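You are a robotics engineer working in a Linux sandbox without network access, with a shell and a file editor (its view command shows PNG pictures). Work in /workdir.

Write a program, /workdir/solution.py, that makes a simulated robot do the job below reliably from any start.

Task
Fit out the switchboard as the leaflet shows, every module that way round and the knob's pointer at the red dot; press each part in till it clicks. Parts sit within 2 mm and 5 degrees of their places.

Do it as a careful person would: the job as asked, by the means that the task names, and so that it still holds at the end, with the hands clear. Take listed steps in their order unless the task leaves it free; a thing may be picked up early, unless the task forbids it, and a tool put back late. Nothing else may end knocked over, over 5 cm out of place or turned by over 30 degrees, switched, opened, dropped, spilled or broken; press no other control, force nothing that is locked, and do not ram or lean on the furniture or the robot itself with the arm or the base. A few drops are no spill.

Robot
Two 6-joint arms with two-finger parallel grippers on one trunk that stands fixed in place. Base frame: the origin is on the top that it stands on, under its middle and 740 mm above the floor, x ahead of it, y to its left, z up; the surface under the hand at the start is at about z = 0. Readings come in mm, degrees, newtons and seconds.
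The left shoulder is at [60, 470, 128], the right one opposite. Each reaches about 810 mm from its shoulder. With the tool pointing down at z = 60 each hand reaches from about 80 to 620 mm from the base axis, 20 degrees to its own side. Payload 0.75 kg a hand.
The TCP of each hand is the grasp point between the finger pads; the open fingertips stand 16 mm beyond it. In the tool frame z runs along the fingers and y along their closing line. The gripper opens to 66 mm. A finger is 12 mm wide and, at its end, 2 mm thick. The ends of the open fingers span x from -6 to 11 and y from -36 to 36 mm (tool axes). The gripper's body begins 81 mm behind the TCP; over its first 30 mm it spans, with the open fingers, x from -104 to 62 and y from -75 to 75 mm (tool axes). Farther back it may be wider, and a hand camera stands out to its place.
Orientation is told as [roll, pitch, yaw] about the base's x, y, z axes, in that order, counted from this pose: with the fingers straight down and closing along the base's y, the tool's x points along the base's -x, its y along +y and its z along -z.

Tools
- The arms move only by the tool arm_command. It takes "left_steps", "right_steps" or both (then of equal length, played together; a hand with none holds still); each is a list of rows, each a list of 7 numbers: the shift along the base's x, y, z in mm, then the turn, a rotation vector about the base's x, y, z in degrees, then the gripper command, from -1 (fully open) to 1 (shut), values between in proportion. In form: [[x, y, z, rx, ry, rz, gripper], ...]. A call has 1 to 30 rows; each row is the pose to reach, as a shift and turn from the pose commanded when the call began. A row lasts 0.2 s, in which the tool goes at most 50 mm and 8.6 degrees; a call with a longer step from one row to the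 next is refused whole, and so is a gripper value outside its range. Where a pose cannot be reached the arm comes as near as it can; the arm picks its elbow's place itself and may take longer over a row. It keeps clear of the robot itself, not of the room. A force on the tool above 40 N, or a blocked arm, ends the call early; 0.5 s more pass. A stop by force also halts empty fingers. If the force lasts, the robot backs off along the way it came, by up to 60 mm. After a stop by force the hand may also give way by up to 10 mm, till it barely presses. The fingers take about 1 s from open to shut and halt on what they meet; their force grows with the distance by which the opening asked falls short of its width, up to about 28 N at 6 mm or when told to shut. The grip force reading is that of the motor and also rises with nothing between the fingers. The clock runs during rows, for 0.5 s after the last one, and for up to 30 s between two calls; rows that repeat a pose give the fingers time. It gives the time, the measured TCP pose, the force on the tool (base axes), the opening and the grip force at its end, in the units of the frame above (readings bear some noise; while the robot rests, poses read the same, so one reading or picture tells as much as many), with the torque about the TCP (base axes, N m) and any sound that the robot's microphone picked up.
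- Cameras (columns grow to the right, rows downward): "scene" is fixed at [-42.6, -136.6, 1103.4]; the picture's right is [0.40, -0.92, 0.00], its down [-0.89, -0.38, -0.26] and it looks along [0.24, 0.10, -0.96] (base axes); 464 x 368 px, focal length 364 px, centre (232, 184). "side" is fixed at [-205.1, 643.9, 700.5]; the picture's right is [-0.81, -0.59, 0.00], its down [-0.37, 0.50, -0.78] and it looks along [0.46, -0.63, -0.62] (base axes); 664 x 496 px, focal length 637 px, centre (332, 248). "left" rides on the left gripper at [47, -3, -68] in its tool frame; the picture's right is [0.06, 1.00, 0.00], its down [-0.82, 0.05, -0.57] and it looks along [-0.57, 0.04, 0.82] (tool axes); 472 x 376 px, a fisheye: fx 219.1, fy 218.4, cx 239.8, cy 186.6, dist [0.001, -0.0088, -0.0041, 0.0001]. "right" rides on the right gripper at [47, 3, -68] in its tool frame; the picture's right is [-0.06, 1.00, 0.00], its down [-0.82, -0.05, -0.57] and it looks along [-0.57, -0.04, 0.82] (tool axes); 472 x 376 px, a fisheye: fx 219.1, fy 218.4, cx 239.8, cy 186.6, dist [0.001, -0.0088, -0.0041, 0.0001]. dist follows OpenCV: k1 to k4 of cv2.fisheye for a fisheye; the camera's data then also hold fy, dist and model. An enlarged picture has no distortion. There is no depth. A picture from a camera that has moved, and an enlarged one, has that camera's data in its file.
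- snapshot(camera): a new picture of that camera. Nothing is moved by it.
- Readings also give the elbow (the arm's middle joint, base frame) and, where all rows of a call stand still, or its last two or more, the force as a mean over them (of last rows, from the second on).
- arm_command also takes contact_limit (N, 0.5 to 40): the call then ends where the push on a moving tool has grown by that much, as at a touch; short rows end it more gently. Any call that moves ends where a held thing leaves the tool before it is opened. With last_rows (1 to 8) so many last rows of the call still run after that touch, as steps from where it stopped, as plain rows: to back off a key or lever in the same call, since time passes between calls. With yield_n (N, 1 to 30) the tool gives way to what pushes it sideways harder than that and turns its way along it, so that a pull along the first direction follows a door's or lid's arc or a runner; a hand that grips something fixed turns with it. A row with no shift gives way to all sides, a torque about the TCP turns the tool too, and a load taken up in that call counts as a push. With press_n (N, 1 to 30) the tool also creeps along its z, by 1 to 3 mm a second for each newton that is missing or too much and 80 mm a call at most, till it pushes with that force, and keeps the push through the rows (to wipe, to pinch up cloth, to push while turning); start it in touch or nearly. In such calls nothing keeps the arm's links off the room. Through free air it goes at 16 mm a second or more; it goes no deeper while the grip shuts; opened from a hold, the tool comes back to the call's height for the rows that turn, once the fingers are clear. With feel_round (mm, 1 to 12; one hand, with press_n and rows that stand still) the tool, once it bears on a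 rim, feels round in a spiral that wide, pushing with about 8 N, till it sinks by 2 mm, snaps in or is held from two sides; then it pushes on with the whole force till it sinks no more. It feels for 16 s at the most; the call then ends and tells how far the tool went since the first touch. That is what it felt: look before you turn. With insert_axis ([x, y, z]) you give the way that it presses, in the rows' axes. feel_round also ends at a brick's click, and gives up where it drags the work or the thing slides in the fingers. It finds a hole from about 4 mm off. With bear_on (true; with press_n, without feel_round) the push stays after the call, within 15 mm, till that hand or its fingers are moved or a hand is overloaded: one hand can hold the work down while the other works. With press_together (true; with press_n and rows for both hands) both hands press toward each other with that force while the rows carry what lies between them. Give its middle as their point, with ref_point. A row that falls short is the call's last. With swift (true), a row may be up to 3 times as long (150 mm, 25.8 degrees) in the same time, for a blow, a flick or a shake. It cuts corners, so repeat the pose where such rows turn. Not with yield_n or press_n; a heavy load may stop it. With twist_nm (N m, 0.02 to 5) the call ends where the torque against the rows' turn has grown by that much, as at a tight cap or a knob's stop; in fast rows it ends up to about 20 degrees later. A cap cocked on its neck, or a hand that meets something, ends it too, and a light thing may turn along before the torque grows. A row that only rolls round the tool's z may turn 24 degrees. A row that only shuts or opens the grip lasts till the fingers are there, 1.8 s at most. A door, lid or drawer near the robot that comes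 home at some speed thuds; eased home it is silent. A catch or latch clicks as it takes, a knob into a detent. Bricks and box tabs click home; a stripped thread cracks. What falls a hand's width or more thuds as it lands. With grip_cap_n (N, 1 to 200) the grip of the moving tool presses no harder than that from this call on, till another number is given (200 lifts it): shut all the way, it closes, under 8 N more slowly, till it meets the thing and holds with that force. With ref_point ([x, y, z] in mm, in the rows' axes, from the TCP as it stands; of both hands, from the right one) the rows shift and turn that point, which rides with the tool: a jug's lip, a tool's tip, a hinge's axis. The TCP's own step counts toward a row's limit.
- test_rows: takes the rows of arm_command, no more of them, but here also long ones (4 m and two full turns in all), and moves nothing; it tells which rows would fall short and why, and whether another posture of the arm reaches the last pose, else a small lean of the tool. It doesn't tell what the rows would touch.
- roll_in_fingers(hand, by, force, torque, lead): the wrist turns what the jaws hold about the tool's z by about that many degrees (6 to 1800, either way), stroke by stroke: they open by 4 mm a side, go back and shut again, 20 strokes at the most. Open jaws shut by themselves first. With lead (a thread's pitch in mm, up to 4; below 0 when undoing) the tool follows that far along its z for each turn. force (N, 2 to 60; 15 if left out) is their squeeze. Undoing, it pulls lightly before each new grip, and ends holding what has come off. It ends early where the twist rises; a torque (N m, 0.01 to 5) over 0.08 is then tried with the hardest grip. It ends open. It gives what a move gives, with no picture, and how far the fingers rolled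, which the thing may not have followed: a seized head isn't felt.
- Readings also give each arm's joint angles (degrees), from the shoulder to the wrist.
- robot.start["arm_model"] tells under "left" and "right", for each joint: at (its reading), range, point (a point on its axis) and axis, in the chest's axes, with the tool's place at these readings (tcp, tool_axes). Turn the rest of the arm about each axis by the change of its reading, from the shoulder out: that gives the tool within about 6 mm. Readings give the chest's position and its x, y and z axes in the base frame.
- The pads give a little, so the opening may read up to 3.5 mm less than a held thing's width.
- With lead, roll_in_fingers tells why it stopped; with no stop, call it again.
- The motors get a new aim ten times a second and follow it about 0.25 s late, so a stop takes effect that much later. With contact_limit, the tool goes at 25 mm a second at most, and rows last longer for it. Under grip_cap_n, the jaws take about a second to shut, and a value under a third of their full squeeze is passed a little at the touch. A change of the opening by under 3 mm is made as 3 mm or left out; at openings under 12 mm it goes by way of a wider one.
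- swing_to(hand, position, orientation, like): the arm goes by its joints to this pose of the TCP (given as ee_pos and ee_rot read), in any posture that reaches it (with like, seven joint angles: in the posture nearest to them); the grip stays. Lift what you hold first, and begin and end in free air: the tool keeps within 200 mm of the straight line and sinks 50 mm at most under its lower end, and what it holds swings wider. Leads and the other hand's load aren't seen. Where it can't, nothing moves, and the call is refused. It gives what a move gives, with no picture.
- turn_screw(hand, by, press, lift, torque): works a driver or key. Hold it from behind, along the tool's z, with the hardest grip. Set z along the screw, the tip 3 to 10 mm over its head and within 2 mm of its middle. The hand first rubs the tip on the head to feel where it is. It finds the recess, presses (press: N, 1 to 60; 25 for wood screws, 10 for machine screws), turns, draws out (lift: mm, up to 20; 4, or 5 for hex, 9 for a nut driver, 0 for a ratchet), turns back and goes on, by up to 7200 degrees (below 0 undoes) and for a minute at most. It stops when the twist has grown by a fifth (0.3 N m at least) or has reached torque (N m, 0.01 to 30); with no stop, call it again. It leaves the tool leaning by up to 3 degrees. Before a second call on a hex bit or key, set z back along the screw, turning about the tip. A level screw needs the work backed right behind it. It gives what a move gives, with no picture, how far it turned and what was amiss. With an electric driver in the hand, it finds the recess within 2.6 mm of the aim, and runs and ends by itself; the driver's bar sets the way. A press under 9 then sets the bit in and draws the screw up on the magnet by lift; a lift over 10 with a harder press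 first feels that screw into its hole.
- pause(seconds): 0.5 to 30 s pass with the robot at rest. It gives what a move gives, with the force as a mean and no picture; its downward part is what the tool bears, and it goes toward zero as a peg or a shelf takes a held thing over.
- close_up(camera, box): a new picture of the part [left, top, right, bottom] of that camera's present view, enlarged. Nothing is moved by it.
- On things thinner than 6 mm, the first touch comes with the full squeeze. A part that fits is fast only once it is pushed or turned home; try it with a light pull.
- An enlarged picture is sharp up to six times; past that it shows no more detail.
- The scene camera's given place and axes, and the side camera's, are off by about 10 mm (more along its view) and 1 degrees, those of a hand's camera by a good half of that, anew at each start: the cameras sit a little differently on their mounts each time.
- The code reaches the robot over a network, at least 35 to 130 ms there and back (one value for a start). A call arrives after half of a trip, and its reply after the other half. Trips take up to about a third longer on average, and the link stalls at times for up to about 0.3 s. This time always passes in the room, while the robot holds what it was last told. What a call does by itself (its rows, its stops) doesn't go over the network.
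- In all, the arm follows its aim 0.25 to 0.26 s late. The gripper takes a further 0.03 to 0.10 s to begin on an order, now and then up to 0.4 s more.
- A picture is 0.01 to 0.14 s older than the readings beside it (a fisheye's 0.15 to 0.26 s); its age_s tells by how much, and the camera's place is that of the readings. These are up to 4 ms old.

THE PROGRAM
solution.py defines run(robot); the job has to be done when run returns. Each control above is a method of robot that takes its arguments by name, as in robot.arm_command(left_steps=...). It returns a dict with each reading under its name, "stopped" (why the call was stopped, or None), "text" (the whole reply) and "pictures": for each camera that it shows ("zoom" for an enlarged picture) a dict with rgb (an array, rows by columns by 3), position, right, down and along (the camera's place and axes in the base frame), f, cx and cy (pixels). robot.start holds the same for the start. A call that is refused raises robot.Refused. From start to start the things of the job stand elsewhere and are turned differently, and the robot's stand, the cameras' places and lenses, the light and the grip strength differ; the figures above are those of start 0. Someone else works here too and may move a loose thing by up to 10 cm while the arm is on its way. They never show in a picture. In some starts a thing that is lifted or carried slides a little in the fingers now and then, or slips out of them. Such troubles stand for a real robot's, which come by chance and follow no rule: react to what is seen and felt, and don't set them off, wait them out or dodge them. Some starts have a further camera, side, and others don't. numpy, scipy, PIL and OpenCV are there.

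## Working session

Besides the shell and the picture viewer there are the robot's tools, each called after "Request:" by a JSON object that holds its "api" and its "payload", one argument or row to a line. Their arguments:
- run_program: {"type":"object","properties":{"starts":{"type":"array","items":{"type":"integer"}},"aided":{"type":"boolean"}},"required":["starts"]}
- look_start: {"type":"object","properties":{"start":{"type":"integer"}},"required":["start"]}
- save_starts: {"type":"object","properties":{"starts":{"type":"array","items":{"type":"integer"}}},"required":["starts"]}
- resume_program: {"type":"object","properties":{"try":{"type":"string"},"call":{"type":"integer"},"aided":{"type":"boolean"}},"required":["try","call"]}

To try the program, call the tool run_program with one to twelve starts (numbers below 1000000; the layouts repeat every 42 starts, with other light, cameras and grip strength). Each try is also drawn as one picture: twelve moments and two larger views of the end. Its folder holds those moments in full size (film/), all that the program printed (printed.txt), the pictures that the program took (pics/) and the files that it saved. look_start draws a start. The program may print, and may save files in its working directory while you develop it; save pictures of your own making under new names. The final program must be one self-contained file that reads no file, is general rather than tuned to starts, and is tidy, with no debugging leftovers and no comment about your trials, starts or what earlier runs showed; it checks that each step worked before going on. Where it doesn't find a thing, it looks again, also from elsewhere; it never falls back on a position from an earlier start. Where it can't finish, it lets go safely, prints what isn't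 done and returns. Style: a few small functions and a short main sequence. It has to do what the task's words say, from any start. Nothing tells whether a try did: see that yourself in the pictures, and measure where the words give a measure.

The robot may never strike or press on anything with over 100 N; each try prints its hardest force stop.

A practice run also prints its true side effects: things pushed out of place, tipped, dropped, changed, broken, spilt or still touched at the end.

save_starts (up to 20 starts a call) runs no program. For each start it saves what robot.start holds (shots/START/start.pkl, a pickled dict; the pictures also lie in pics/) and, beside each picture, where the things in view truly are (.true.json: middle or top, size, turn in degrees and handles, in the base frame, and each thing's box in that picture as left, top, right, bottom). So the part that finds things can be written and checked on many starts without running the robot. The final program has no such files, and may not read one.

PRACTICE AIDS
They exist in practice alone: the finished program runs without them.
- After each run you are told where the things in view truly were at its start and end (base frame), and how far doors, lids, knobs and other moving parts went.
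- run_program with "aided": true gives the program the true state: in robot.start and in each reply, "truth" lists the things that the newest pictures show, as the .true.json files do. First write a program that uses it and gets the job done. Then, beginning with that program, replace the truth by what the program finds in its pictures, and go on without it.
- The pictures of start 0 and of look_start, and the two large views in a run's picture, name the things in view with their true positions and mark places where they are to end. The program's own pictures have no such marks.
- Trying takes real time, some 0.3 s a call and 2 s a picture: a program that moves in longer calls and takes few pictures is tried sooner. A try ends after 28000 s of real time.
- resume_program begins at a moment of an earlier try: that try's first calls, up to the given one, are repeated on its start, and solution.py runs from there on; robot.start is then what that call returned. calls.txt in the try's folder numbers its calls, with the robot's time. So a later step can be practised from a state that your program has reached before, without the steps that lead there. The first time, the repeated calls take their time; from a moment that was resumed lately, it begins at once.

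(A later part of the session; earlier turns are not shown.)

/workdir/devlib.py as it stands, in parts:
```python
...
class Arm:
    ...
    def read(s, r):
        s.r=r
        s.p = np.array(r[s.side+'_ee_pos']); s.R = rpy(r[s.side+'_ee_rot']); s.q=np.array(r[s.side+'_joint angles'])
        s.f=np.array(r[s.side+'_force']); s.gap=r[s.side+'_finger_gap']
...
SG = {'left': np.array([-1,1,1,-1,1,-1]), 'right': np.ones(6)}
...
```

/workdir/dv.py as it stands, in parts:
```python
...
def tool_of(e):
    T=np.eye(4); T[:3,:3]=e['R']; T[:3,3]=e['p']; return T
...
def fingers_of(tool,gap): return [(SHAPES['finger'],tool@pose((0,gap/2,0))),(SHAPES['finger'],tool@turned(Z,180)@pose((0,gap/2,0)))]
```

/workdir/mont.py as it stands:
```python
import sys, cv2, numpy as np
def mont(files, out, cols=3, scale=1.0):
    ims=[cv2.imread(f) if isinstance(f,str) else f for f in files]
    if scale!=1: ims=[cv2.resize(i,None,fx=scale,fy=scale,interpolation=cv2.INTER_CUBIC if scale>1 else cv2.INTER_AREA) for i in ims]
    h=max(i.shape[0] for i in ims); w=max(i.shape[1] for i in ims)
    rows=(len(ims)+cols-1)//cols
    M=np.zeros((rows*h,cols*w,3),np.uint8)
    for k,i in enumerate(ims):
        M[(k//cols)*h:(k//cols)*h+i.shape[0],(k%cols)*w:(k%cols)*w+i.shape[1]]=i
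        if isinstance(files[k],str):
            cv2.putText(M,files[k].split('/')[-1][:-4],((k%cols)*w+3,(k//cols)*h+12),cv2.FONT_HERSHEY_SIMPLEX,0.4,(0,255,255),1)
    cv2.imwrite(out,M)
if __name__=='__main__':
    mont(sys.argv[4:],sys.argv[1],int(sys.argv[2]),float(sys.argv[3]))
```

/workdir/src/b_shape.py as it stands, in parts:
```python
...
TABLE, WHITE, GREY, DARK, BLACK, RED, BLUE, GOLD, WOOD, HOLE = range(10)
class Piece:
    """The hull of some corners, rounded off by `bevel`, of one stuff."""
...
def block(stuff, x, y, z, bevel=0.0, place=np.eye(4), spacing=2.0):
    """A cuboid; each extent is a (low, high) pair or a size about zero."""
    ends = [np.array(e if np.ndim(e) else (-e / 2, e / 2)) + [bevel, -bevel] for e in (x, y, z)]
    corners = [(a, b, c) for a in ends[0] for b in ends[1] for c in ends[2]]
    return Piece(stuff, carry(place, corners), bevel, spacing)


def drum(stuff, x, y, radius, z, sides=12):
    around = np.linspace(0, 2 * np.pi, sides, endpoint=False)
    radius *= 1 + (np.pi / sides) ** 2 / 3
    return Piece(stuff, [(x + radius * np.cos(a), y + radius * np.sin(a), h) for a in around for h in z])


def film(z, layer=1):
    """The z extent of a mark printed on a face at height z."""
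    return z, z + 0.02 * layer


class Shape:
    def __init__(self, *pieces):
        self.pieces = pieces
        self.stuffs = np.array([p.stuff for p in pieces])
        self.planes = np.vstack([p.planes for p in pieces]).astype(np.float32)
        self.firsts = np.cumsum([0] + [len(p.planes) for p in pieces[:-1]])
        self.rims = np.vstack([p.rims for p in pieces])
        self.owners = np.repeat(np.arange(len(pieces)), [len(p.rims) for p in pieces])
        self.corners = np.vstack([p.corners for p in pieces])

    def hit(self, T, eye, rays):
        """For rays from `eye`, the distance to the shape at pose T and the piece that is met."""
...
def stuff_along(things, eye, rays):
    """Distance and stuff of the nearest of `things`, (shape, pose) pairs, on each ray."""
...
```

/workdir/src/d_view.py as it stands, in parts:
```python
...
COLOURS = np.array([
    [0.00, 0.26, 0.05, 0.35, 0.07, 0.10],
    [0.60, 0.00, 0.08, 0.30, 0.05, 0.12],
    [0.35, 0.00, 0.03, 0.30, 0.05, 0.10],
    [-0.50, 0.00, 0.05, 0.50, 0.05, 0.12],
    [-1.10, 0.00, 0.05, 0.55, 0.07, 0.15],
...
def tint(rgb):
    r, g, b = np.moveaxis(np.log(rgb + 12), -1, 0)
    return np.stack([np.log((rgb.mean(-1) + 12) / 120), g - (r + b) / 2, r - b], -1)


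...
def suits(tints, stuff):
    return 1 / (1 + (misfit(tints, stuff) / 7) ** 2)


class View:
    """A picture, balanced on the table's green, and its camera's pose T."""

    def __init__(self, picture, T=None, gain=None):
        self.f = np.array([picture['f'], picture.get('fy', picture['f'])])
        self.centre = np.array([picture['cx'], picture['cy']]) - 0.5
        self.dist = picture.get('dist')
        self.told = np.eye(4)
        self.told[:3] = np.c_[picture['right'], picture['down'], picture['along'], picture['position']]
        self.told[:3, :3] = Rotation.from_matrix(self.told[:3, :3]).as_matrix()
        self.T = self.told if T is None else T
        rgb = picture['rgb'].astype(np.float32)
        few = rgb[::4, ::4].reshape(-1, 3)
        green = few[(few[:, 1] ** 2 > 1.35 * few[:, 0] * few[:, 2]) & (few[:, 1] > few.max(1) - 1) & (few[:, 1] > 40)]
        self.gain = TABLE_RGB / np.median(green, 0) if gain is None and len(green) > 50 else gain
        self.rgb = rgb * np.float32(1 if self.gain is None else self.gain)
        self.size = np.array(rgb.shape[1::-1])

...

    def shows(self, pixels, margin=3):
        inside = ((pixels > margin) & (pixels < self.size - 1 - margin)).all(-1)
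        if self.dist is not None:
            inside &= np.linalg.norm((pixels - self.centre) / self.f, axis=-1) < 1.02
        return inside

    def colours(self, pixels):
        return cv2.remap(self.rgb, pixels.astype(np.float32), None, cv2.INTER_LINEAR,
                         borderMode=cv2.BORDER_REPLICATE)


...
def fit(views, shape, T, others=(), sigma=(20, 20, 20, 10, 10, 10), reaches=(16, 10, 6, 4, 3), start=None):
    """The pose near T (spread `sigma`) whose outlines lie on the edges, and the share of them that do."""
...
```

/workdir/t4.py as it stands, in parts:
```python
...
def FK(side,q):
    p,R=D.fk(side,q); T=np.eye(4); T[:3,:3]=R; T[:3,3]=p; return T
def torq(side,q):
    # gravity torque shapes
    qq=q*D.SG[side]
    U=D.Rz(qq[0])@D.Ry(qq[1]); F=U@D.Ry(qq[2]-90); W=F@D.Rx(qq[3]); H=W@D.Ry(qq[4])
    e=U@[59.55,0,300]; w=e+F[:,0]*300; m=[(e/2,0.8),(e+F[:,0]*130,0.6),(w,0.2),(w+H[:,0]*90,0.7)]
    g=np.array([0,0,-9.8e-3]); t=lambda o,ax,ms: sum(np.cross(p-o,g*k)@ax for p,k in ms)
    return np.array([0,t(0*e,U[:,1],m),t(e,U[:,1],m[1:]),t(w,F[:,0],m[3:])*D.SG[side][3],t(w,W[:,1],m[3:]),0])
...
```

```bash
cd /workdir; cat > src/a_base.py <<'EOF'
import cv2
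import numpy as np
from scipy.spatial import ConvexHull
from scipy.spatial.transform import Rotation

# ---------------------------------------------------------------- poses (4 x 4, mm and degrees)

X, Y, Z = np.eye(3)
SAME = np.eye(4)


def pose(at=(0, 0, 0), turn=(0, 0, 0)):
    T = np.eye(4)
    T[:3, :3] = cv2.Rodrigues(np.radians(np.array(turn, float)))[0]
    T[:3, 3] = at
    return T


def turned(axis, degrees):
    return pose(turn=np.multiply(axis, degrees))


def raised(T, height):
    return pose((0, 0, height)) @ T


def inv(T):
    return np.linalg.inv(T)


def carry(T, points):
    return np.asarray(points) @ T[:3, :3].T + T[:3, 3]


def norm(v):
    return np.linalg.norm(v, axis=-1)


def unit(v):
    return v / (norm(v)[..., None] + 1e-12)


def step(A, B):
    """Shift and turn, both in the outer axes, that bring pose A to pose B."""
    turn = Rotation.from_matrix(B[:3, :3] @ A[:3, :3].T).as_rotvec(degrees=True)
    return np.r_[B[:3, 3] - A[:3, 3], turn]


def stepped(T, d):
    """Pose T after the shift and turn d."""
    return pose(T[:3, 3] + d[:3], d[3:6]) @ pose(-T[:3, 3]) @ T


def apart(A, B):
    """Distance and angle between two poses."""
    return norm(step(A, B).reshape(2, 3))


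def heading(v):
    return np.degrees(np.arctan2(v[1], v[0]))


def lean(v):
    """Angle of a unit vector from straight up."""
    return np.degrees(np.arccos(np.clip(v[2], -1, 1)))


def solve(residuals, x, rounds=5):
    """Gauss-Newton: the x that makes the residuals small."""
    for _ in range(rounds):
        r = residuals(x)
        J = np.stack([(residuals(x + d) - r) / 1e-3 for d in 1e-3 * np.eye(len(x))], 1)
        x = x - np.linalg.lstsq(J, r, rcond=None)[0]
    return x


EOF
cat > src/c_models.py <<'EOF'
# ---------------------------------------------------------------- the parts

G = dict(bw=4.8, bl=37.3, bh=19.6, cw=0.4, cl=44.6, ch=28.6, cb=0.8, bb=0.5,
         rw=15., rl=38.2, rz=29.1, rt=4.1, ry=0., mw=10.3, ml=4.6, my=14.8,
         s0y=11.46, s0r=4.1, s1x=8.15, s1y=0., s1r=2.25, s2x=9.45, s2y=-10.4, s2r=2.95,
         fw=31., fl=20.5, fy=-7.5, fh=1., fdy=13.5, fdr=4.1,
         rr=18.2, rdr=1.9, rsr=3., rsh=40., rbr=1.15,
         kr=12.9, kh=17., kw=2.45, k0=2.2, k1=12.7,
         FL=206., FW=58.8, FH=8., Fl=182., Fw=47., Fb=0.6,
         BL=240., BW=176., BH=40., GL=192., GW=50., GY=43., bay=38.8, rib=3.2, pitch=22.5, Bb=1.2)


def module(cap, units, *marks):
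    wide = 22.5 * units
    return Shape(block(DARK, wide - G['bw'], G['bl'], (0, G['bh']), G['bb']),
                 block(cap, wide - G['cw'], G['cl'], (G['bh'], G['ch']), G['cb']), *marks)


def switch(cap, mark, corners):
    rocker = pose((0, G['ry'], G['rz']), X * G['rt'])
    return module(cap, 1, block(cap, G['rw'], G['rl'], (-3, 1), 0.4, rocker),
                  Piece(mark, carry(rocker, [(s * x, y, z) for x, y in corners for s in (-1, 1) for z in film(1)]), spacing=1))


def build():
    top = film(G['ch'])
    dots = [(G['rr'] * np.cos(a), G['rr'] * np.sin(a)) for a in np.radians(90 - 50 * np.arange(5))]
    bar = [(G['mw'] / 2, G['my'] + s * G['ml'] / 2) for s in (-1, 1)]
    S = dict(
        light=switch(WHITE, RED, bar), power=switch(RED, WHITE, bar),
        bell=switch(BLUE, WHITE, [(0.5, -2.4), (3.3, -5), (5.2, -13.1)]),
        socket=module(WHITE, 2, drum(BLACK, 0, G['s0y'], G['s0r'], top),
                      *[drum(BLACK, s * G[k + 'x'], G[k + 'y'], G[k + 'r'], top) for s in (-1, 1) for k in ('s1', 's2')]),
        fuse=module(BLACK, 2, block(WHITE, G['fw'], (G['fy'] - G['fl'] / 2, G['fy'] + G['fl'] / 2), (G['ch'] - 2, G['ch'] + G['fh']), 0.5),
                    drum(RED, 0, G['fdy'], G['fdr'], top)),
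        regulator=module(GREY, 2, drum(RED, *dots[0], G['rdr'], top), *[drum(BLACK, *d, G['rbr'], top, 8) for d in dots[1:]],
                         drum(GREY, 0, 0, G['rsr'], (G['ch'], G['rsh']))),
        knob=Shape(drum(WHITE, 0, 0, G['kr'], (0, G['kh']), 24),
                   block(RED, G['kw'], (G['k0'], G['k1']), film(G['kh']), spacing=0.5)),
        frame=Shape(*[block(GOLD, G['FL'], sorted((s * G['Fw'] / 2, s * G['FW'] / 2)), (0, G['FH']), G['Fb'], spacing=4) for s in (-1, 1)],
                    *[block(GOLD, sorted((s * G['Fl'] / 2, s * G['FL'] / 2)), G['FW'], (0, G['FH']), G['Fb']) for s in (-1, 1)]))
    pieces = [block(WOOD, G['BL'], G['BW'], (-G['BH'], 0), G['Bb'], spacing=6)]
    for s, widths in ((1, (1, 1, 1, 1, 1, 1, 2)), (-1, (2, 1, 2, 1, 2))):
        row = pose((0, s * G['GY'], 0))
        pieces.append(block(GREY, G['GL'], G['GW'], film(0), place=row, spacing=4))
        x = -4 * G['pitch']
        for w in widths:
            pieces.append(block(HOLE, (x + G['rib'] / 2, x + w * G['pitch'] - G['rib'] / 2), G['bay'], film(0, 2), place=row, spacing=4))
            x += w * G['pitch']
    S['box'] = Shape(*pieces)
    S['finger'] = Shape(Piece(BLACK, [(s * x, y, z) for s in (-1, 1) for x, ys, z in
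                                      ((5.05, (0, 1.6), 16), (17.8, (3.25, 13.9), -30), (28, (3, 24), -70)) for y in ys], spacing=1))
    return S


SHAPES = build()


EOF
cat > src/e_kin.py <<'EOF'
# ---------------------------------------------------------------- an arm's joints

SIDES = dict(left=1, right=-1)
DOWN = np.diag([-1., 1, -1, 1])
AXES = np.array([Z, Y, Y, X, Y, X])
UPPER, FORE, HAND = np.array([59.55, 0, 300]), 300, 199.7
LINKS = [SAME, pose(UPPER, -90 * Y), pose(FORE * X), SAME, SAME, pose(HAND * X, 90 * Y)]
MASSES = [(1, 0.8, UPPER / 2), (2, 0.6, 130 * X), (2, 0.2, FORE * X), (4, 0.7, 90 * X)]
GIVE = np.array([0.2, 0.2, 0.12, 0.7, 0.35, 0.7])  # degrees per N m


def shoulder(side):
    return np.array([60, 470 * SIDES[side], 128.])


def chain(side, q):
    """The frames of the six joints at the angles q, and the tool's."""
    frames, T = [], pose(shoulder(side))
    for axis, angle, link in zip(AXES, q, LINKS):
        frames.append(T @ turned(axis, angle))
        T = frames[-1] @ link
    return np.array(frames + [T])


def tool_at(side, q):
    return chain(side, q)[6]


def angles(side, T):
    """Joint angles for one tool pose or many; the elbow's is 0 beyond the reach."""
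    wrist = T[..., :3, 3] - HAND * T[..., :3, 2] - shoulder(side)
    out, up, far, upper = norm(wrist[..., :2]), wrist[..., 2], norm(wrist), norm(UPPER)
    waist = np.arctan2(wrist[..., 1], wrist[..., 0])
    rise = np.arctan2(out, up) - np.arccos(np.minimum(1, (upper ** 2 + far ** 2 - FORE ** 2) / (2 * upper * far)))
    dip = np.arctan2(upper * np.cos(rise) - up, out - upper * np.sin(rise))
    fore = Rotation.from_euler('ZY', np.stack([waist, dip], -1)).as_matrix()
    M = fore.swapaxes(-1, -2) @ T[..., :3, :3] @ LINKS[5][:3, :3].T
    rise -= np.arctan2(UPPER[0], UPPER[2])
    return np.degrees(np.stack([waist, rise, (dip - rise + np.pi / 2) * (far < upper + FORE),
                                np.arctan2(M[..., 1, 0], -M[..., 2, 0]), np.arccos(np.clip(M[..., 0, 0], -1, 1)),
                                np.arctan2(M[..., 0, 1], M[..., 0, 2])], -1))


def torques(side, q, push=(0, 0, 0), weight=1):
    """What the arm's weight and a force on the tool put on each joint (N m)."""
    frames = chain(side, q)
    loads = [(j, carry(frames[j], at), -9.8 * mass * weight * Z) for j, mass, at in MASSES] + [(5, frames[6, :3, 3], push)]
    axes = np.einsum('jab,jb->ja', frames[:6, :3, :3], AXES)
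    return sum((np.cross(at - frames[:6, :3, 3], force) * axes).sum(1) * (np.arange(6) <= j) for j, at, force in loads) / 1000


EOF
cat > t9.py <<'EOF'
from dv import *
import devlib as D
exec(open('t4.py').read().split('for (s,side)')[0].split("out=pickle")[1].split('\n',1)[1])
rng=np.random.default_rng(0)
for side in SIDES:
  for k in range(3):
    q=np.array([rng.uniform(-60,60),rng.uniform(-20,50),rng.uniform(30,120),rng.uniform(-40,40),rng.uniform(30,110),rng.uniform(-170,170)])
    T=tool_at(side,q); print(np.abs(T-FK(side,q*D.SG[side])).max(), np.abs(angles(side,T)-q).max(), torques(side,q), torq(side,q*D.SG[side]))
t=time.time()
for k in range(200): tool_at(side,q)
print((time.time()-t)/200); t=time.time()
for k in range(200): angles(side,T)
print((time.time()-t)/200); t=time.time()
for k in range(200): torques(side,q)
print((time.time()-t)/200); t=time.time()
angles(side,np.array([T]*10000)); print(time.time()-t)
EOF
python3 t9.py
```

```text
2.2737367544323206e-13 6.394884621840902e-14 [0.   3.21 2.21 0.21 0.5  0.  ] [ 0.    3.21  2.21 -0.21  0.5   0.  ]
1.1368683772161603e-13 1.4210854715202004e-14 [ 0.    6.81  2.98 -0.33 -0.25  0.  ] [ 0.    6.81  2.98  0.33 -0.25  0.  ]
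5.684341886080802e-14 2.842170943040401e-14 [0.   2.72 3.35 0.26 0.04 0.  ] [ 0.    2.72  3.35 -0.26  0.04  0.  ]
1.1368683772161603e-13 4.973799150320701e-14 [0.   4.75 2.73 0.21 0.49 0.  ] [0.   4.75 2.73 0.21 0.49 0.  ]
2.842170943040401e-14 1.4210854715202004e-14 [ 0.    4.26  2.5  -0.31 -0.33  0.  ] [ 0.    4.26  2.5  -0.31 -0.33  0.  ]
1.1368683772161603e-13 2.842170943040401e-14 [ 0.    4.9   3.1  -0.14  0.52  0.  ] [ 0.    4.9   3.1  -0.14  0.52  0.  ]
6.699800491333008e-05
3.8560628890991214e-05
0.00018080711364746094
0.010595560073852539
```

```bash
cd /workdir; cat > src/f_arm.py <<'EOF'
# ---------------------------------------------------------------- moving an arm

class Arm:
    """One arm. Its poses are true ones: the readings with the joints' and the camera's errors taken out."""

    def __init__(self, robot, side):
        self.robot, self.side = robot, side
        self.offsets, self.mount = np.zeros(6), SAME
        self.slack, self.opening, self.gain = np.zeros(6), 66, None
        self.read(robot.start)
        self.lens = inv(self.told) @ View(robot.start['pictures'][side]).T

    def read(self, reply):
        self.told = pose(reply[self.side + '_ee_pos'])
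        self.told[:3, :3] = Rotation.from_euler('xyz', reply[self.side + '_ee_rot'], degrees=True).as_matrix()
        self.told = self.told @ DOWN
        self.readings = angles(self.side, self.told)
        self.gap, self.force = reply[self.side + '_finger_gap'], np.array(reply[self.side + '_force'])
        self.reply = reply

    @property
    def q(self):
        return self.readings + self.offsets

    @property
    def T(self):
        return tool_at(self.side, self.q)

    def fingers(self):
        return [(SHAPES['finger'], self.T @ turned(Z, a) @ pose(Y * self.gap / 2)) for a in (0, 180)]

    def friction(self, q):
        """How far each joint's aim has to lead it (degrees)."""
        return 0.9 * np.array([0.1, 0.5 + 0.075 * abs(torques(self.side, q)[1]), 0.37, 0.1, 0.2, 0.17])

    def aim(self, q, slack):
        return q + slack - GIVE * torques(self.side, q)

    def send(self, poses, pace=40, rest=1, **options):
        """Command the way from the first of the poses through the others; True if nothing stopped it."""
        way = [poses[0]]
        for A, B in zip(poses, poses[1:]):
            count = int(max(apart(A, B) / [pace, 7.5])) + 1
            way += [stepped(A, step(A, B) * (k + 1) / count) for k in range(count)]
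        way += [way[-1]] * rest
        while len(way) > 1:
            count = next((k for k, T in enumerate(way[:30]) if apart(way[0], T)[1] > 150), min(30, len(way) - 1))
            rows = [[*map(float, step(way[0], T)), float(1 - self.opening / 33)] for T in way[1:count + 1]]
            self.read(self.robot.arm_command(**{self.side + '_steps': rows}, **options))
            if self.reply['stopped']:
                return False
            way = way[count:]
        return True

    def play(self, path, **options):
        """Run the joints through the path, leading them by their sag and friction."""
        began, q, slack = self.readings, self.readings, self.slack
        aims = [self.aim(q, slack)]
        for goal in np.array(path) - self.offsets:
            slack = np.clip(slack + 20 * (goal - q), -self.friction(goal), self.friction(goal))
            q = goal
            aims.append(self.aim(q, slack))
        free = self.send([tool_at(self.side, a) for a in aims], **options)
        band, moved = self.friction(self.readings), self.readings - began
        left = np.clip(aims[-1] - self.aim(self.readings, 0), -band, band)
        self.slack = np.where(np.abs(moved) > 0.15, slack, left) if free else np.zeros(6)
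        return free

    def line(self, T, **options):
        """Straight to the pose T."""
        start = self.T
        count = int(max(apart(start, T) / [30, 7])) + 1
        return self.play([angles(self.side, stepped(start, step(start, T) * (k + 1) / count)) for k in range(count)], **options)

    def grip(self, opening, **options):
        self.opening = opening
        self.send([SAME, SAME], rest=2, **options)

    def view(self, picture):
        view = View(picture, gain=self.gain)
        view.T = self.T @ self.mount @ inv(self.told) @ view.T
        return view

    def look(self):
        self.gain = None
        self.wide = self.view(self.robot.snapshot(camera=self.side)['pictures'][self.side])
        self.gain = self.wide.gain
        return self.wide

    def zoom(self, points, margin=12):
        pixels = self.wide.pixels(points)
        box = np.r_[np.maximum(pixels.min(0) - margin, 0), np.minimum(pixels.max(0) + margin, self.wide.size)]
        return self.view(self.robot.close_up(camera=self.side, box=[int(b) for b in box])['pictures']['zoom'])


EOF
cat > rec.py <<'EOF'
# ---- dev only: record every call
import pickle, time
np.set_printoptions(precision=2, suppress=True, linewidth=170)
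class Rec:
    def __init__(s, robot):
        s.r=robot; s.start=robot.start; s.Refused=robot.Refused; s.log=[('start',{},robot.start)]; s.notes=[]
    def __getattr__(s, name):
        f=getattr(s.r,name)
        def call(**kw):
            r=f(**kw); s.log.append((name,kw,r)); return r
        return call
    def save(s, **extra):
        pickle.dump(dict(log=s.log,notes=s.notes,**extra),open('rec.pkl','wb'))
KIND={'light':'light','bell':'bell','power':'power','socket':'socket','fuse':'fuse','fan':'regulator','regulator':'knob','cover':'frame','switch':'box'}
def kind_of(t): return KIND[t['name'].split()[0]]
def true_poses(t):
    k=kind_of(t); c=np.array(t['centre']); R=turned(Z,t['yaw'])
    if k=='box': return [pose([c[0],c[1],40])@R@pose((0,-11,0))]
    h=t['size'][2]/2
    if t['tilt']>45: return [pose(c)@R@turned(Y,s*t['tilt'])@pose((0,0,-h)) for s in (1,-1)]
    return [pose(c)@R@pose((0,0,-h))]
EOF
cat > t10.py <<'EOF'
from dv import *
for s in (8,1,2,3,31,5,24):
    th=json.load(open(f'shots/{s}/pics/000_scene.true.json'))['things']
    print(s,[(kind_of(t),t['centre'][:2],t['yaw'],t['tilt']) for t in th])
EOF
python3 t10.py | cut -c1-900
```

```text
8 [('box', [231.0, 0.0], -90.0, 0), ('light', [156.0, -164.0], -176.0, 84), ('light', [230.0, 170.0], -119.0, 84), ('light', [92.0, 242.0], -133.0, 84), ('bell', [237.0, -297.0], -87.0, 0), ('light', [82.0, 162.0], 174.0, 84), ('light', [140.0, -259.0], 160.0, 84), ('regulator', [261.0, 323.0], 177.0, 0), ('fuse', [70.0, -126.0], -5.0, 0), ('power', [153.0, 317.0], 140.0, 84), ('socket', [262.0, -228.0], 103.0, 0), ('power', [-54.0, -207.0], 45.0, 84), ('socket', [88.0, 51.0], -162.0, 0), ('knob', [159.0, -348.0], -135.0, 0), ('frame', [387.0, 259.0], -101.0, 9), ('frame', [352.0, -298.0], -88.0, 7)]
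1 [('box', [291.0, -135.0], -83.0, 0), ('light', [172.0, -379.0], -128.0, 84), ('light', [476.0, -47.0], -105.0, 84), ('light', [77.0, 114.0], 59.0, 84), ('bell', [306.0, -456.0], -147.0, 84), ('light', [86.0, -78.0], 82.0, 84), ('light', [254.0, -369.0], 152.0, 84), ('regulator', [337.0, 171.0], -93.0, 0), ('fuse', [51.0, -278.0], 39.0, 0), ('power', [310.0, 46.0], 19.0, 84), ('socket', [349.0, -334.0], -90.0, 0), ('power', [192.0, -496.0], 156.0, 84), ('socket', [208.0, 60.0], 78.0, 0), ('knob', [343.0, -519.0], -16.0, 0), ('frame', [442.0, 141.0], -87.0, 0), ('frame', [515.0, -448.0], -118.0, 9)]
2 [('box', [335.0, 14.0], -91.0, 0), ('light', [282.0, -194.0], -77.0, 84), ('light', [398.0, 191.0], 95.0, 84), ('light', [198.0, 383.0], -131.0, 84), ('bell', [346.0, -284.0], -86.0, 84), ('light', [236.0, 202.0], -137.0, 84), ('light', [233.0, -280.0], 66.0, 84), ('regulator', [290.0, 304.0], 174.0, 0), ('fuse', [170.0, -10.0], -110.0, 0), ('power', [359.0, 415.0], -128.0, 84), ('socket', [362.0, -156.0], 178.0, 0), ('power', [100.0, -87.0], -50.0, 84), ('socket', [320.0, 237.0], 12.0, 0), ('knob', [173.0, -390.0], 28.0, 0), ('frame', [442.0, 347.0], -95.0, 0), ('frame', [440.0, -240.0], -90.0, 0)]
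3 [('box', [374.0, -63.0], -4.0, 0), ('light', [122.0, -161.0], 85.0, 84), ('light', [375.0, 95.0], 64.0, 84), ('light', [74.0, 234.0], -122.0, 84), ('bell', [343.0, -331.0], -91.0, 0), ('light', [90.0, 13.0], -72.0, 84), ('light', [159.0, -227.0], -119.0, 84), ('regulator', [344.0, 197.0], 32.0, 0), ('fuse', [72.0, -272.0], -10.0, 0), ('power', [190.0, 213.0], 160.0, 84), ('socket', [305.0, -227.0], -90.0, 0), ('power', [191.0, -381.0], -159.0, 84), ('socket', [210.0, 125.0], 107.0, 0), ('knob', [321.0, -420.0], 79.0, 0), ('frame', [492.0, 265.0], -87.0, 9), ('frame', [440.0, -324.0], -103.0, 7)]
31 [('box', [373.0, -65.0], 87.0, 0), ('light', [257.0, -239.0], -92.0, 0), ('light', [345.0, 147.0], 8.0, 84), ('light', [50.0, 76.0], -100.0, 84), ('bell', [329.0, -346.0], 91.0, 84), ('light', [136.0, 45.0], -135.0, 84), ('light', [264.0, -353.0], -16.0, 84), ('regulator', [269.0, 225.0], 163.0, 0), ('fuse', [125.0, -226.0], 149.0, 0), ('power', [366.0, 302.0], -173.0, 84), ('socket', [332.0, -235.0], -9.0, 0), ('power', [199.0, -301.0], -154.0, 84), ('socket', [254.0, 143.0], -77.0, 0), ('knob', [209.0, -469.0], 12.0, 0), ('frame', [458.0, 260.0], -98.0, 7), ('frame', [434.0, -360.0], -76.0, 0)]
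5 [('box', [355.0, 29.0], 5.0, 0), ('light', [240.0, -126.0], -10.0, 84), ('light', [383.0, 202.0], -121.0, 84), ('light', [100.0, 184.0], 81.0, 84), ('bell', [327.0, -280.0], 75.0, 84), ('light', [195.0, 159.0], 7.0, 84), ('light', [220.0, -257.0], -87.0, 0), ('regulator', [274.0, 393.0], -44.0, 0), ('fuse', [153.0, -99.0], -21.0, 0), ('power', [256.0, 297.0], -83.0, 84), ('socket', [320.0, -157.0], -18.0, 0), ('power', [63.0, -199.0], 55.0, 84), ('socket', [277.0, 230.0], -118.0, 0), ('knob', [320.0, -350.0], -144.0, 0), ('frame', [479.0, 317.0], -87.0, 8), ('frame', [446.0, -231.0], -86.0, 0)]
24 [('box', [285.0, 8.0], -89.0, 0), ('light', [130.0, -179.0], -66.0, 0), ('light', [320.0, 176.0], 30.0, 84), ('light', [116.0, 288.0], -48.0, 84), ('bell', [252.0, -303.0], -154.0, 84), ('light', [53.0, 167.0], -100.0, 84), ('light', [161.0, -273.0], -114.0, 84), ('regulator', [214.0, 217.0], 140.0, 0), ('fuse', [35.0, -110.0], 45.0, 0), ('power', [275.0, 288.0], -96.0, 0), ('socket', [292.0, -188.0], 140.0, 0), ('power', [66.0, -252.0], 124.0, 84), ('socket', [124.0, 179.0], -97.0, 0), ('knob', [176.0, -380.0], 157.0, 0), ('frame', [414.0, 278.0], -83.0, 9), ('frame', [379.0, -271.0], -92.0, 0)]
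```

```bash
cd /workdir; python3 - <<'EOF'
s=open('src/d_view.py').read()
s=s.replace('''        self.told = np.eye(4)
        self.told[:3] = np.c_[picture['right'], picture['down'], picture['along'], picture['position']]
        self.told[:3, :3] = Rotation.from_matrix(self.told[:3, :3]).as_matrix()
        self.T = self.told if T is None else T
''','''        self.T = pose(picture['position'])
        self.T[:3, :3] = Rotation.from_matrix(np.c_[picture['right'], picture['down'], picture['along']]).as_matrix()
''').replace("def __init__(self, picture, T=None, gain=None)","def __init__(self, picture, gain=None)")
s=s.replace('''    def shows(self''','''    def spots(self, pixels, height):
        """Where the pixels' rays come down to a height."""
        rays = self.rays(np.atleast_2d(pixels))
        return self.T[:3, 3] + rays * (height - self.T[2, 3]) / np.minimum(rays[:, 2:], -0.02)

    def shows(self''')
s+='''def sweep(view, guesses, others=(), reach=10, grain=2.0):
    """Slide each (shape, pose) guess by up to `reach` mm; gives (area that suits it, its share, pose) for each."""
    eye = view.T[:3, 3]
    stride = grain * view.f[0] / norm(guesses[0][1][:3, 3] - eye)
    play = int(reach / grain)
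    corners = np.clip(np.vstack([view.pixels(carry(T, shape.corners)) for shape, T in guesses]), -100, view.size + 100)
    low, high = corners.min(0) - (play + 1) * stride, corners.max(0) + (play + 2) * stride
    grid = np.stack(np.meshgrid(*[np.arange(a, b, stride) for a, b in zip(low, high)]), -1)
    rays = view.rays(grid.reshape(-1, 2)).reshape(*grid.shape[:2], 3)
    hidden = stuff_along(others, eye, rays.reshape(-1, 3))[1].reshape(grid.shape[:2]) != TABLE
    open_ = (view.shows(grid, 0) & ~hidden).astype(np.float32)
    tints = tint(sum(view.colours(grid + stride * np.array(d)) for d in ((.1, .3), (.3, -.1), (-.1, -.3), (-.3, .1))) / 4)
    votes = [open_ * (suits(tints, stuff) - suits(tints, TABLE)) for stuff in range(len(COLOURS))]
    inner = rays[play:len(rays) - play, play:rays.shape[1] - play]
    results = []
    for shape, T in guesses:
        drawn = stuff_along([(shape, T)], eye, inner.reshape(-1, 3))[1].reshape(inner.shape[:2])
        total = sum(cv2.matchTemplate(votes[s], np.float32(drawn == s), cv2.TM_CCORR) for s in np.unique(drawn))
        row, column = np.unravel_index(total.argmax(), total.shape)
        area = (open_[row:, column:][:len(drawn), :drawn.shape[1]] * (drawn != TABLE)).sum()
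        middle = carry(T, shape.middle)
        there = view.spots(view.pixels(middle) + stride * np.array([column - play, row - play]), middle[2])[0]
        results.append((total.max() * grain ** 2, total.max() / (area + 1), pose(there - middle) @ T))
    return results


'''
open('src/d_view.py','w').write(s)
s=open('src/b_shape.py').read()
s=s.replace('''        self.corners = np.vstack([p.corners for p in pieces])
''','''        self.corners = np.vstack([p.corners for p in pieces])
        self.middle = (self.corners.min(0) + self.corners.max(0)) / 2
''')
open('src/b_shape.py','w').write(s)
EOF
cat > t11.py <<'EOF'
from dv import *
rng=np.random.default_rng(0)
for s in (8,21,24):
    L=pickle.load(open(f'runs/008_start{s}/log.pkl','rb'))
    TB=true_poses([t for t in L[0]['truth'] if t['name']=='switch box'][0])[0]
    out=[]; t=time.time()
    for i,e in enumerate(L):
        if e['tag']=='box':
            v=View(e['pic']); fing=fingers_of(tool_of(e),66)
            T0=stepped(TB,np.r_[rng.normal(0,20,2),0,0,0,rng.normal(0,1)])
            a,b,T=sweep(v,[(SHAPES['box'],T0)],fing,90,4)[0]
            T,sh=fit([v],SHAPES['box'],T,fing,reaches=(24,16,10,6,4,3,3))
            out.append((b,sh))
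    print(s,(time.time()-t)/len(out)); print(np.array(out).T)
EOF
python3 t11.py
```

```text
8 0.06016851663589477
[[0.71 0.7  0.77 0.75 0.67 0.67 0.69 0.68 0.77 0.67 0.7  0.77 0.76 0.65 0.61 0.7  0.73 0.42 0.76 0.73 0.51 0.64 0.73 0.65 0.72 0.7  0.7  0.64 0.79 0.59 0.72 0.76 0.65
  0.67 0.71 0.65 0.49 0.72 0.75 0.69]
 [0.99 1.   0.98 1.   0.77 1.   0.99 0.97 1.   0.99 1.   0.98 1.   0.99 0.99 0.73 0.96 0.66 1.   0.99 0.68 0.94 0.68 0.94 0.95 0.98 0.88 0.95 1.   0.92 0.99 0.99 0.96
  0.92 0.99 0.96 0.73 0.93 0.99 0.96]]
21 0.05613405108451843
[[0.53 0.57 0.49 0.77 0.55 0.63 0.69 0.78 0.67 0.67 0.48 0.56 0.53 0.44 0.57 0.57 0.42 0.39 0.51 0.66 0.82 0.8  0.65 0.64 0.59 0.7  0.75 0.59 0.71 0.73 0.67 0.76 0.68
  0.7  0.72 0.77 0.78 0.67 0.53 0.42]
 [0.96 0.78 0.72 1.   1.   1.   0.99 1.   0.96 0.99 0.96 0.73 0.99 0.61 0.72 0.81 0.76 0.95 0.99 0.86 0.93 1.   1.   1.   1.   0.67 0.97 0.51 1.   1.   1.   1.   1.
  1.   0.99 0.8  0.99 1.   1.   0.59]]
24 0.058783489465713504
[[0.77 0.74 0.47 0.7  0.6  0.7  0.71 0.66 0.77 0.67 0.71 0.68 0.84 0.73 0.65 0.63 0.64 0.63 0.74 0.75 0.63 0.51 0.75 0.76 0.73 0.67 0.7  0.76 0.61 0.74 0.79 0.85 0.66
  0.55 0.75 0.58 0.62 0.71 0.67 0.6 ]
 [0.97 0.99 0.98 1.   0.98 0.99 0.99 0.97 0.99 0.98 0.72 0.99 0.98 0.97 0.99 0.76 0.98 1.   1.   0.99 0.97 0.77 0.99 1.   0.99 0.98 0.97 1.   1.   1.   0.99 1.   0.99
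  1.   0.71 0.97 0.81 1.   0.99 0.8 ]]
```

```bash
cd /workdir; cat >> src/d_view.py <<'EOF'
def lock(views, shape, T, others, sigma, good, tries=12, reaches=(24, 16, 10, 6, 4, 3, 3)):
    """Like fit, but begun from several sides until the share is `good`."""
    best, dice = (T, 0.0), np.random.default_rng(0)
    for k in range(tries):
        start = stepped(best[0] if k % 2 else T, dice.normal(0, sigma) * 0.4 * (k > 0))
        best = max(best, fit(views, shape, T, others, sigma, reaches, start), key=lambda found: found[1])
        if best[1] > good:
            break
    return best


EOF
cat > x1.py <<'EOF'
def feasible(q):
    return (q[...,1]>-95)&(q[...,1]<66)&(q[...,2]>32)&(q[...,2]<170)&(np.abs(q[...,3])<110)&(q[...,4]>18)&(q[...,4]<120)&(np.abs(q[...,5])<165)
def travel(arm,T,**kw):
    a,b=arm.q,angles(arm.side,T); n=int(np.abs(b-a).max()/7)+1; path=[]; z0=arm.T[2,3]
    for k in range(1,n+1):
        q=a+(b-a)*k/n; P=tool_at(arm.side,q); low=z0+(T[2,3]-z0)*k/n-P[2,3]
        path.append(angles(arm.side,raised(P,low)) if low>0 else q)
    return arm.play(path,**kw)
def park(arm):
    s=SIDES[arm.side]
    travel(arm,pose((330,s*560,230),Z*s*18)@DOWN)
def calibrate(arms,box0):
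    def residuals(x):
        B=stepped(box0,np.array([x[0],x[1],0,0,0,x[2]])); r=[x[:3]/[15,15,1.5]]
        for arm,e in zip(arms,x[3:].reshape(-1,12)):
            r.append(e/[1.5,1,1,3,3,3,4,4,4,.6,.6,.6])
            for readings,seen in arm.sights:
                r.append(step(B,tool_at(arm.side,readings+e[:6])@pose(e[6:9],e[9:])@seen)/[.5,.5,.5,.15,.15,.15])
        return np.concatenate(r)
    x=solve(residuals,np.zeros(3+12*len(arms)),4)
    for arm,e in zip(arms,x[3:].reshape(-1,12)): arm.offsets,arm.mount=e[:6],pose(e[6:9],e[9:])
    return stepped(box0,np.array([x[0],x[1],0,0,0,x[2]])),x,residuals(x)
def lookouts(arm,box,count=7):
    dice=np.random.default_rng(1); c=box[:3,3]; Ts=[]
    for k in range(3000):
        R=pose(turn=np.r_[dice.uniform(-25,25,2),0])@turned(Z,dice.uniform(-180,180))@DOWN
        cam=R@arm.lens; aimdir=unit(cam[:3,2]+dice.normal(0,.2,3)+0.15*-cam[:3,1])
        T=pose(c-aimdir*dice.uniform(140,260)-cam[:3,3])@R
        if T[2,3]>120 and norm(T[:2,3])>190 and T[0,3]<c[0]+40: Ts.append(T)
    Ts=np.array(Ts); q=angles(arm.side,Ts); ok=feasible(q)&(np.abs(q[:,5])<130); Ts,q=Ts[ok],q[ok]
    far=norm(Ts[:,:3,3]-c); keep=np.argsort(far)[:max(60,len(far)//2)]; Ts,q=Ts[keep],q[keep]
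    f=(q-q.mean(0))/[10,15,25,15,15,60]; pick=[int(norm(f).argmin())]
    while len(pick)<count: pick.append(int(np.min([norm(f-f[p]) for p in pick],0).argmax()))
    return Ts[sorted(pick,key=lambda p:q[p,5])]
def tune(arms,box0):
    box=box0
    for a in arms: a.sights=[]
    for arm in arms:
        for T in lookouts(arm,box):
            travel(arm,T); v=arm.look(); f=arm.fingers()
            G0=sweep(v,[(SHAPES['box'],box)],f,90 if len(arm.sights)<2 else 20,4)[0][2]
            B,sh=lock([v],SHAPES['box'],G0,f,(20,20,20,8,8,8),0.9)
            print('cal',arm.side,round(sh,2),step(box,B),'err',step(T,arm.T))
            if sh>0.85:
                arm.sights.append((arm.readings,inv(arm.T@arm.mount)@B)); box,x,r=calibrate(arms,box0)
        park(arm)
    print('x',x,'rms',r.std()); return box
def reach(arm,T,tol=0.8,tries=4,**kw):
    for k in range(tries):
        ok=arm.line(T,**kw)
        if not ok or apart(arm.T,T)[0]<tol: break
    return ok
EOF
cat > x2.py <<'EOF'
def say(arm,tag):
    r=arm.reply; print(tag,'t',r['time'],'T',arm.T[:3,3],'F',arm.force,'gap',arm.gap,'gf',r[arm.side+'_gripper_force'],'stop',r['stopped'],[l for l in r['text'].split('\n') if 'sound' in l.lower() or 'click' in l.lower()])
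def held_pose(arm,kind,guess):
    arm.look(); T=arm.T@guess; z=arm.zoom(carry(T,SHAPES[kind].corners))
    P,sh=lock([z],SHAPES[kind],T,arm.fingers(),(3,3,3,4,4,4),0.8,6); return inv(arm.T)@P,sh
def run(robot):
    robot=Rec(robot)
    try: main(robot)
    finally: robot.save()
def main(robot):
    th=robot.start['truth']; box=true_poses([t for t in th if kind_of(t)=='box'][0])[0]
    L,R=Arm(robot,'left'),Arm(robot,'right'); park(L); park(R)
    box=tune([R],box); arm=R; placed=[]
    for kind,x,y in (('bell',-11.25,43),('socket',67.5,-43)):
        t=min([t for t in th if kind_of(t)==kind],key=lambda t:t['centre'][1]); P=true_poses(t)[0]
        goal=box@pose((x,y,-19.6))
        gs=[turned(Z,a)@pose((0,0,34))@DOWN for a in (0,180)]
        g=min(gs,key=lambda g:max(abs(angles('right',P@g)[5]),abs(angles('right',goal@g)[5])))
        travel(arm,raised(P@g,90)); arm.line(raised(P@g,35)); arm.look(); z=arm.zoom(carry(P,SHAPES[kind].corners),20)
        P2,sh=lock([z],SHAPES[kind],P,arm.fingers(),(8,8,4,1,1,4),0.8); print('part',sh,step(P,P2)); P=P2
        reach(arm,P@g); print('at',step(P@g,arm.T)); say(arm,'down')
        arm.grip(0); say(arm,'shut'); print(arm.reply['text'][-400:])
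        arm.line(raised(arm.T,80)); say(arm,'up')
        H,sh=held_pose(arm,kind,inv(g)); print('held',sh,step(inv(g),H))
        travel(arm,raised(goal@inv(H),70))
        for h in (40,28,22.5):
            arm.line(raised(goal@inv(H),h))
            H2,sh=held_pose(arm,kind,H); oth=arm.fingers()+[(SHAPES[kind],arm.T@H2)]+placed
            B,sb=lock([arm.wide],SHAPES['box'],box,oth,(3,3,3,1,1,1),0.85,4,(8,5,3,3))
            goal=B@pose((x,y,-19.6)); print('h',h,'held',round(sh,2),step(H,H2),'box',round(sb,2),step(box,B),'\n   rel',step(SAME,inv(goal)@arm.T@H2)); H=H2
        for h in (17,12,7):
            arm.line(raised(goal@inv(H),h),contact_limit=8); say(arm,f'in{h}'); print('   rel',step(SAME,inv(goal)@arm.T@H))
        H2,sh=held_pose(arm,kind,H); print('held',sh,step(H,H2))
        arm.grip(60); say(arm,'open'); arm.line(raised(arm.T,50)); arm.grip(0)
        arm.look(); z=arm.zoom(carry(goal,SHAPES[kind].corners),20)
        P,sh=lock([z],SHAPES[kind],goal,arm.fingers()+[(SHAPES['box'],B)],(2,2,6,4,4,4),0.8); print('before press',sh,step(SAME,inv(goal)@P))
        top=goal@pose((0,0,-34+30+16))@g
        arm.line(raised(top,12)); say(arm,'over')
        for k in range(12):
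            arm.send([SAME,pose((0,0,-4))],pace=2); say(arm,f'press{k}')
            if 'click' in arm.reply['text'] or arm.reply['stopped']: print(arm.reply['text'][-600:]); break
        arm.line(raised(top,50)); arm.look(); z=arm.zoom(carry(goal,SHAPES[kind].corners),20)
        P,sh=lock([z],SHAPES[kind],goal,arm.fingers()+[(SHAPES['box'],B)],(2,2,6,4,4,4),0.8); print('after press',sh,step(SAME,inv(goal)@P))
        placed.append((SHAPES[kind],goal)); arm.grip(66)
    park(R)
EOF
cat src/*.py rec.py x1.py x2.py > solution.py; python3 -c "import solution"
```

```text
(no output)
```

Request:
{"api": "run_program", "payload": {
  "starts": [8],
  "aided": true
}}

```text
start 8: the program ran to its end; ended at 163 s after 115 calls; force stops 2, the hardest at 45 N; side effects: none; picture: runs/011_start8/film.png
truly, at the start (base frame, mm): switch box middle [231.0, 0.0, 20.0], turned -90.0 degrees; light switch module middle [156.0, -164.0, 10.0], turned -176.0 degrees; light switch module middle [230.0, 170.0, 10.0], turned -119.0 degrees; light switch module middle [92.0, 242.0, 10.0], turned -133.0 degrees; bell push module middle [237.0, -297.0, 15.0], turned -87.0 degrees; light switch module middle [82.0, 162.0, 10.0], turned 174.0 degrees; light switch module middle [140.0, -259.0, 10.0], turned 160.0 degrees; fan regulator module middle [261.0, 323.0, 20.0], turned 177.0 degrees; fuse module middle [70.0, -126.0, 15.0], turned -5.0 degrees; power switch module middle [153.0, 317.0, 10.0], turned 140.0 degrees; socket module middle [262.0, -228.0, 15.0], turned 103.0 degrees; power switch module middle [-54.0, -207.0, 10.0], turned 45.0 degrees; socket module middle [88.0, 51.0, 15.0], turned -162.0 degrees; regulator knob middle [159.0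, -348.0, 9.0], turned -135.0 degrees; cover frame middle [387.0, 259.0, 8.0], turned -101.0 degrees; cover frame middle [352.0, -298.0, 12.0], turned -88.0 degrees
truly, at the end (base frame, mm): switch box middle [231.0, 1.0, 20.0], turned -90.0 degrees; light switch module middle [156.0, -164.0, 10.0], turned -176.0 degrees; light switch module middle [230.0, 170.0, 10.0], turned -119.0 degrees; light switch module middle [92.0, 242.0, 10.0], turned -133.0 degrees; bell push module middle [264.0, 13.0, 35.0], turned -90.0 degrees; light switch module middle [82.0, 162.0, 10.0], turned 174.0 degrees; light switch module middle [140.0, -259.0, 10.0], turned 160.0 degrees; fan regulator module middle [261.0, 323.0, 20.0], turned 177.0 degrees; fuse module middle [70.0, -126.0, 15.0], turned -5.0 degrees; power switch module middle [153.0, 317.0, 10.0], turned 140.0 degrees; socket module middle [177.0, -66.0, 35.0], turned -90.0 degrees; power switch module middle [-54.0, -207.0, 10.0], turned 45.0 degrees; socket module middle [88.0, 51.0, 15.0], turned -162.0 degrees; regulator knob middle [159.0, -348.0, 9.0], turned -135.0 degrees; cover frame middle [387.0, 259.0, 8.0], turned -101.0 degrees; cover frame middle [352.0, -298.0, 12.0], turned -88.0 degrees
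2 [ 1.58  1.58  0.23  0.14 -0.01 -0.19] 
   rel [ 0.64 -1.49 27.35  0.07 -0.02  0.06]
h 22.5 held 0.96 [ 0.34  0.67  0.39 -0.13  0.07 -0.27] box 0.92 [0.4  1.14 0.05 0.03 0.1  0.1 ] 
   rel [-0.03  0.25 22.14 -0.03 -0.09 -0.17]
in17 t 131.4 T [172.93 -64.38  74.38] F [1.  0.8 3.6] gap 43.8 gf 32.9 stop None []
   rel [-0.48  0.47 18.72  0.07  0.02  0.1 ]
in12 t 132.5 T [172.11 -64.86  67.68] F [0.1 0.6 3.6] gap 43.8 gf 33.3 stop None []
   rel [-0.05 -0.39 12.02 -0.01  0.11 -0.04]
in7 t 133.6 T [172.75 -64.66  62.48] F [-0.4  0.1  3.7] gap 43.8 gf 32.8 stop None []
   rel [-0.13  0.28  6.82  0.01 -0.09  0.04]
held 0.8451548 [ 0.02  0.15 -0.4   0.01 -0.14  0.05]
open t 135.4 T [173.27 -64.46  61.96] F [-0.2  0.9  3.7] gap 59.8 gf 0.1 stop None []
before press 0.91871333 [-0.05 -0.24  3.24  0.31  1.02  0.1 ]
over t 140.3 T [172.04 -65.56  79.24] F [0.2 2.  5. ] gap 0.0 gf 22.7 stop None []
press0 t 141.8 T [172.18 -64.84  75.25] F [1.2 0.7 3.2] gap 0.0 gf 22.9 stop None []
press1 t 143.2 T [171.82 -65.04  71.45] F [0.4 1.2 3.8] gap 0.0 gf 23.4 stop None []
press2 t 144.6 T [171.67 -64.83  67.04] F [1.1 0.6 3.6] gap 0.0 gf 23.2 stop None []
press3 t 146.0 T [171.7  -64.34  66.71] F [ 1.2  1.2 13.5] gap 0.0 gf 22.8 stop None []
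press4 t 147.4 T [171.81 -64.74  65.91] F [ 0.5 -0.8 21.7] gap 0.0 gf 22.9 stop None []
press5 t 148.8 T [171.84 -64.74  65.98] F [-0.3 -2.  24.6] gap 0.0 gf 23.2 stop None []
press6 t 150.2 T [171.86 -64.75  65.95] F [-1.3 -7.3 31.7] gap 0.0 gf 23.6 stop None []
press7 t 151.7 T [171.87 -64.65  65.95] F [-2.5 -9.7 36.3] gap 0.0 gf 23.1 stop None []
press8 t 152.7 T [172.28 -64.35  66.14] F [-0.3 -0.8  0.1] gap 0.1 gf 0.1 stop stopped in row 3 (right hand): the force on the tool passed its limit at 45 N (the readings are from after the stop); the commanded pose is now the measured one []
ot: [-2.4, -1.8, 92.4]
right_force: [-0.3, -0.8, 0.1]
right_wrist_torque: [0.15, -0.07, 0.04]
right_finger_gap: 0.1
right_gripper_force: 0.1
right_joint angles: [75.1, 17.6, 0.0, 98.6, -2.0, 61.4, -16.4]
right_elbow: [98.1, -327.9, 396.0]
right joints allow a turn about the tool's z of: [190.0, -150.0]
chest position: [-0.0, 0.1, 128.1]
chest axes: [[1.0, 0.0, 0.0], [0.0, 1.0, 0.0], [0.0, 0.0, 1.0]]
stops so far: 2, the hardest at 45 N
stopped in row 3 (right hand): the force on the tool passed its limit at 45 N (the readings are from after the stop); the commanded pose is now the measured one
after press 0.9108516 [-0.16 -0.14  1.93  0.25  0.52 -0.07]
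```

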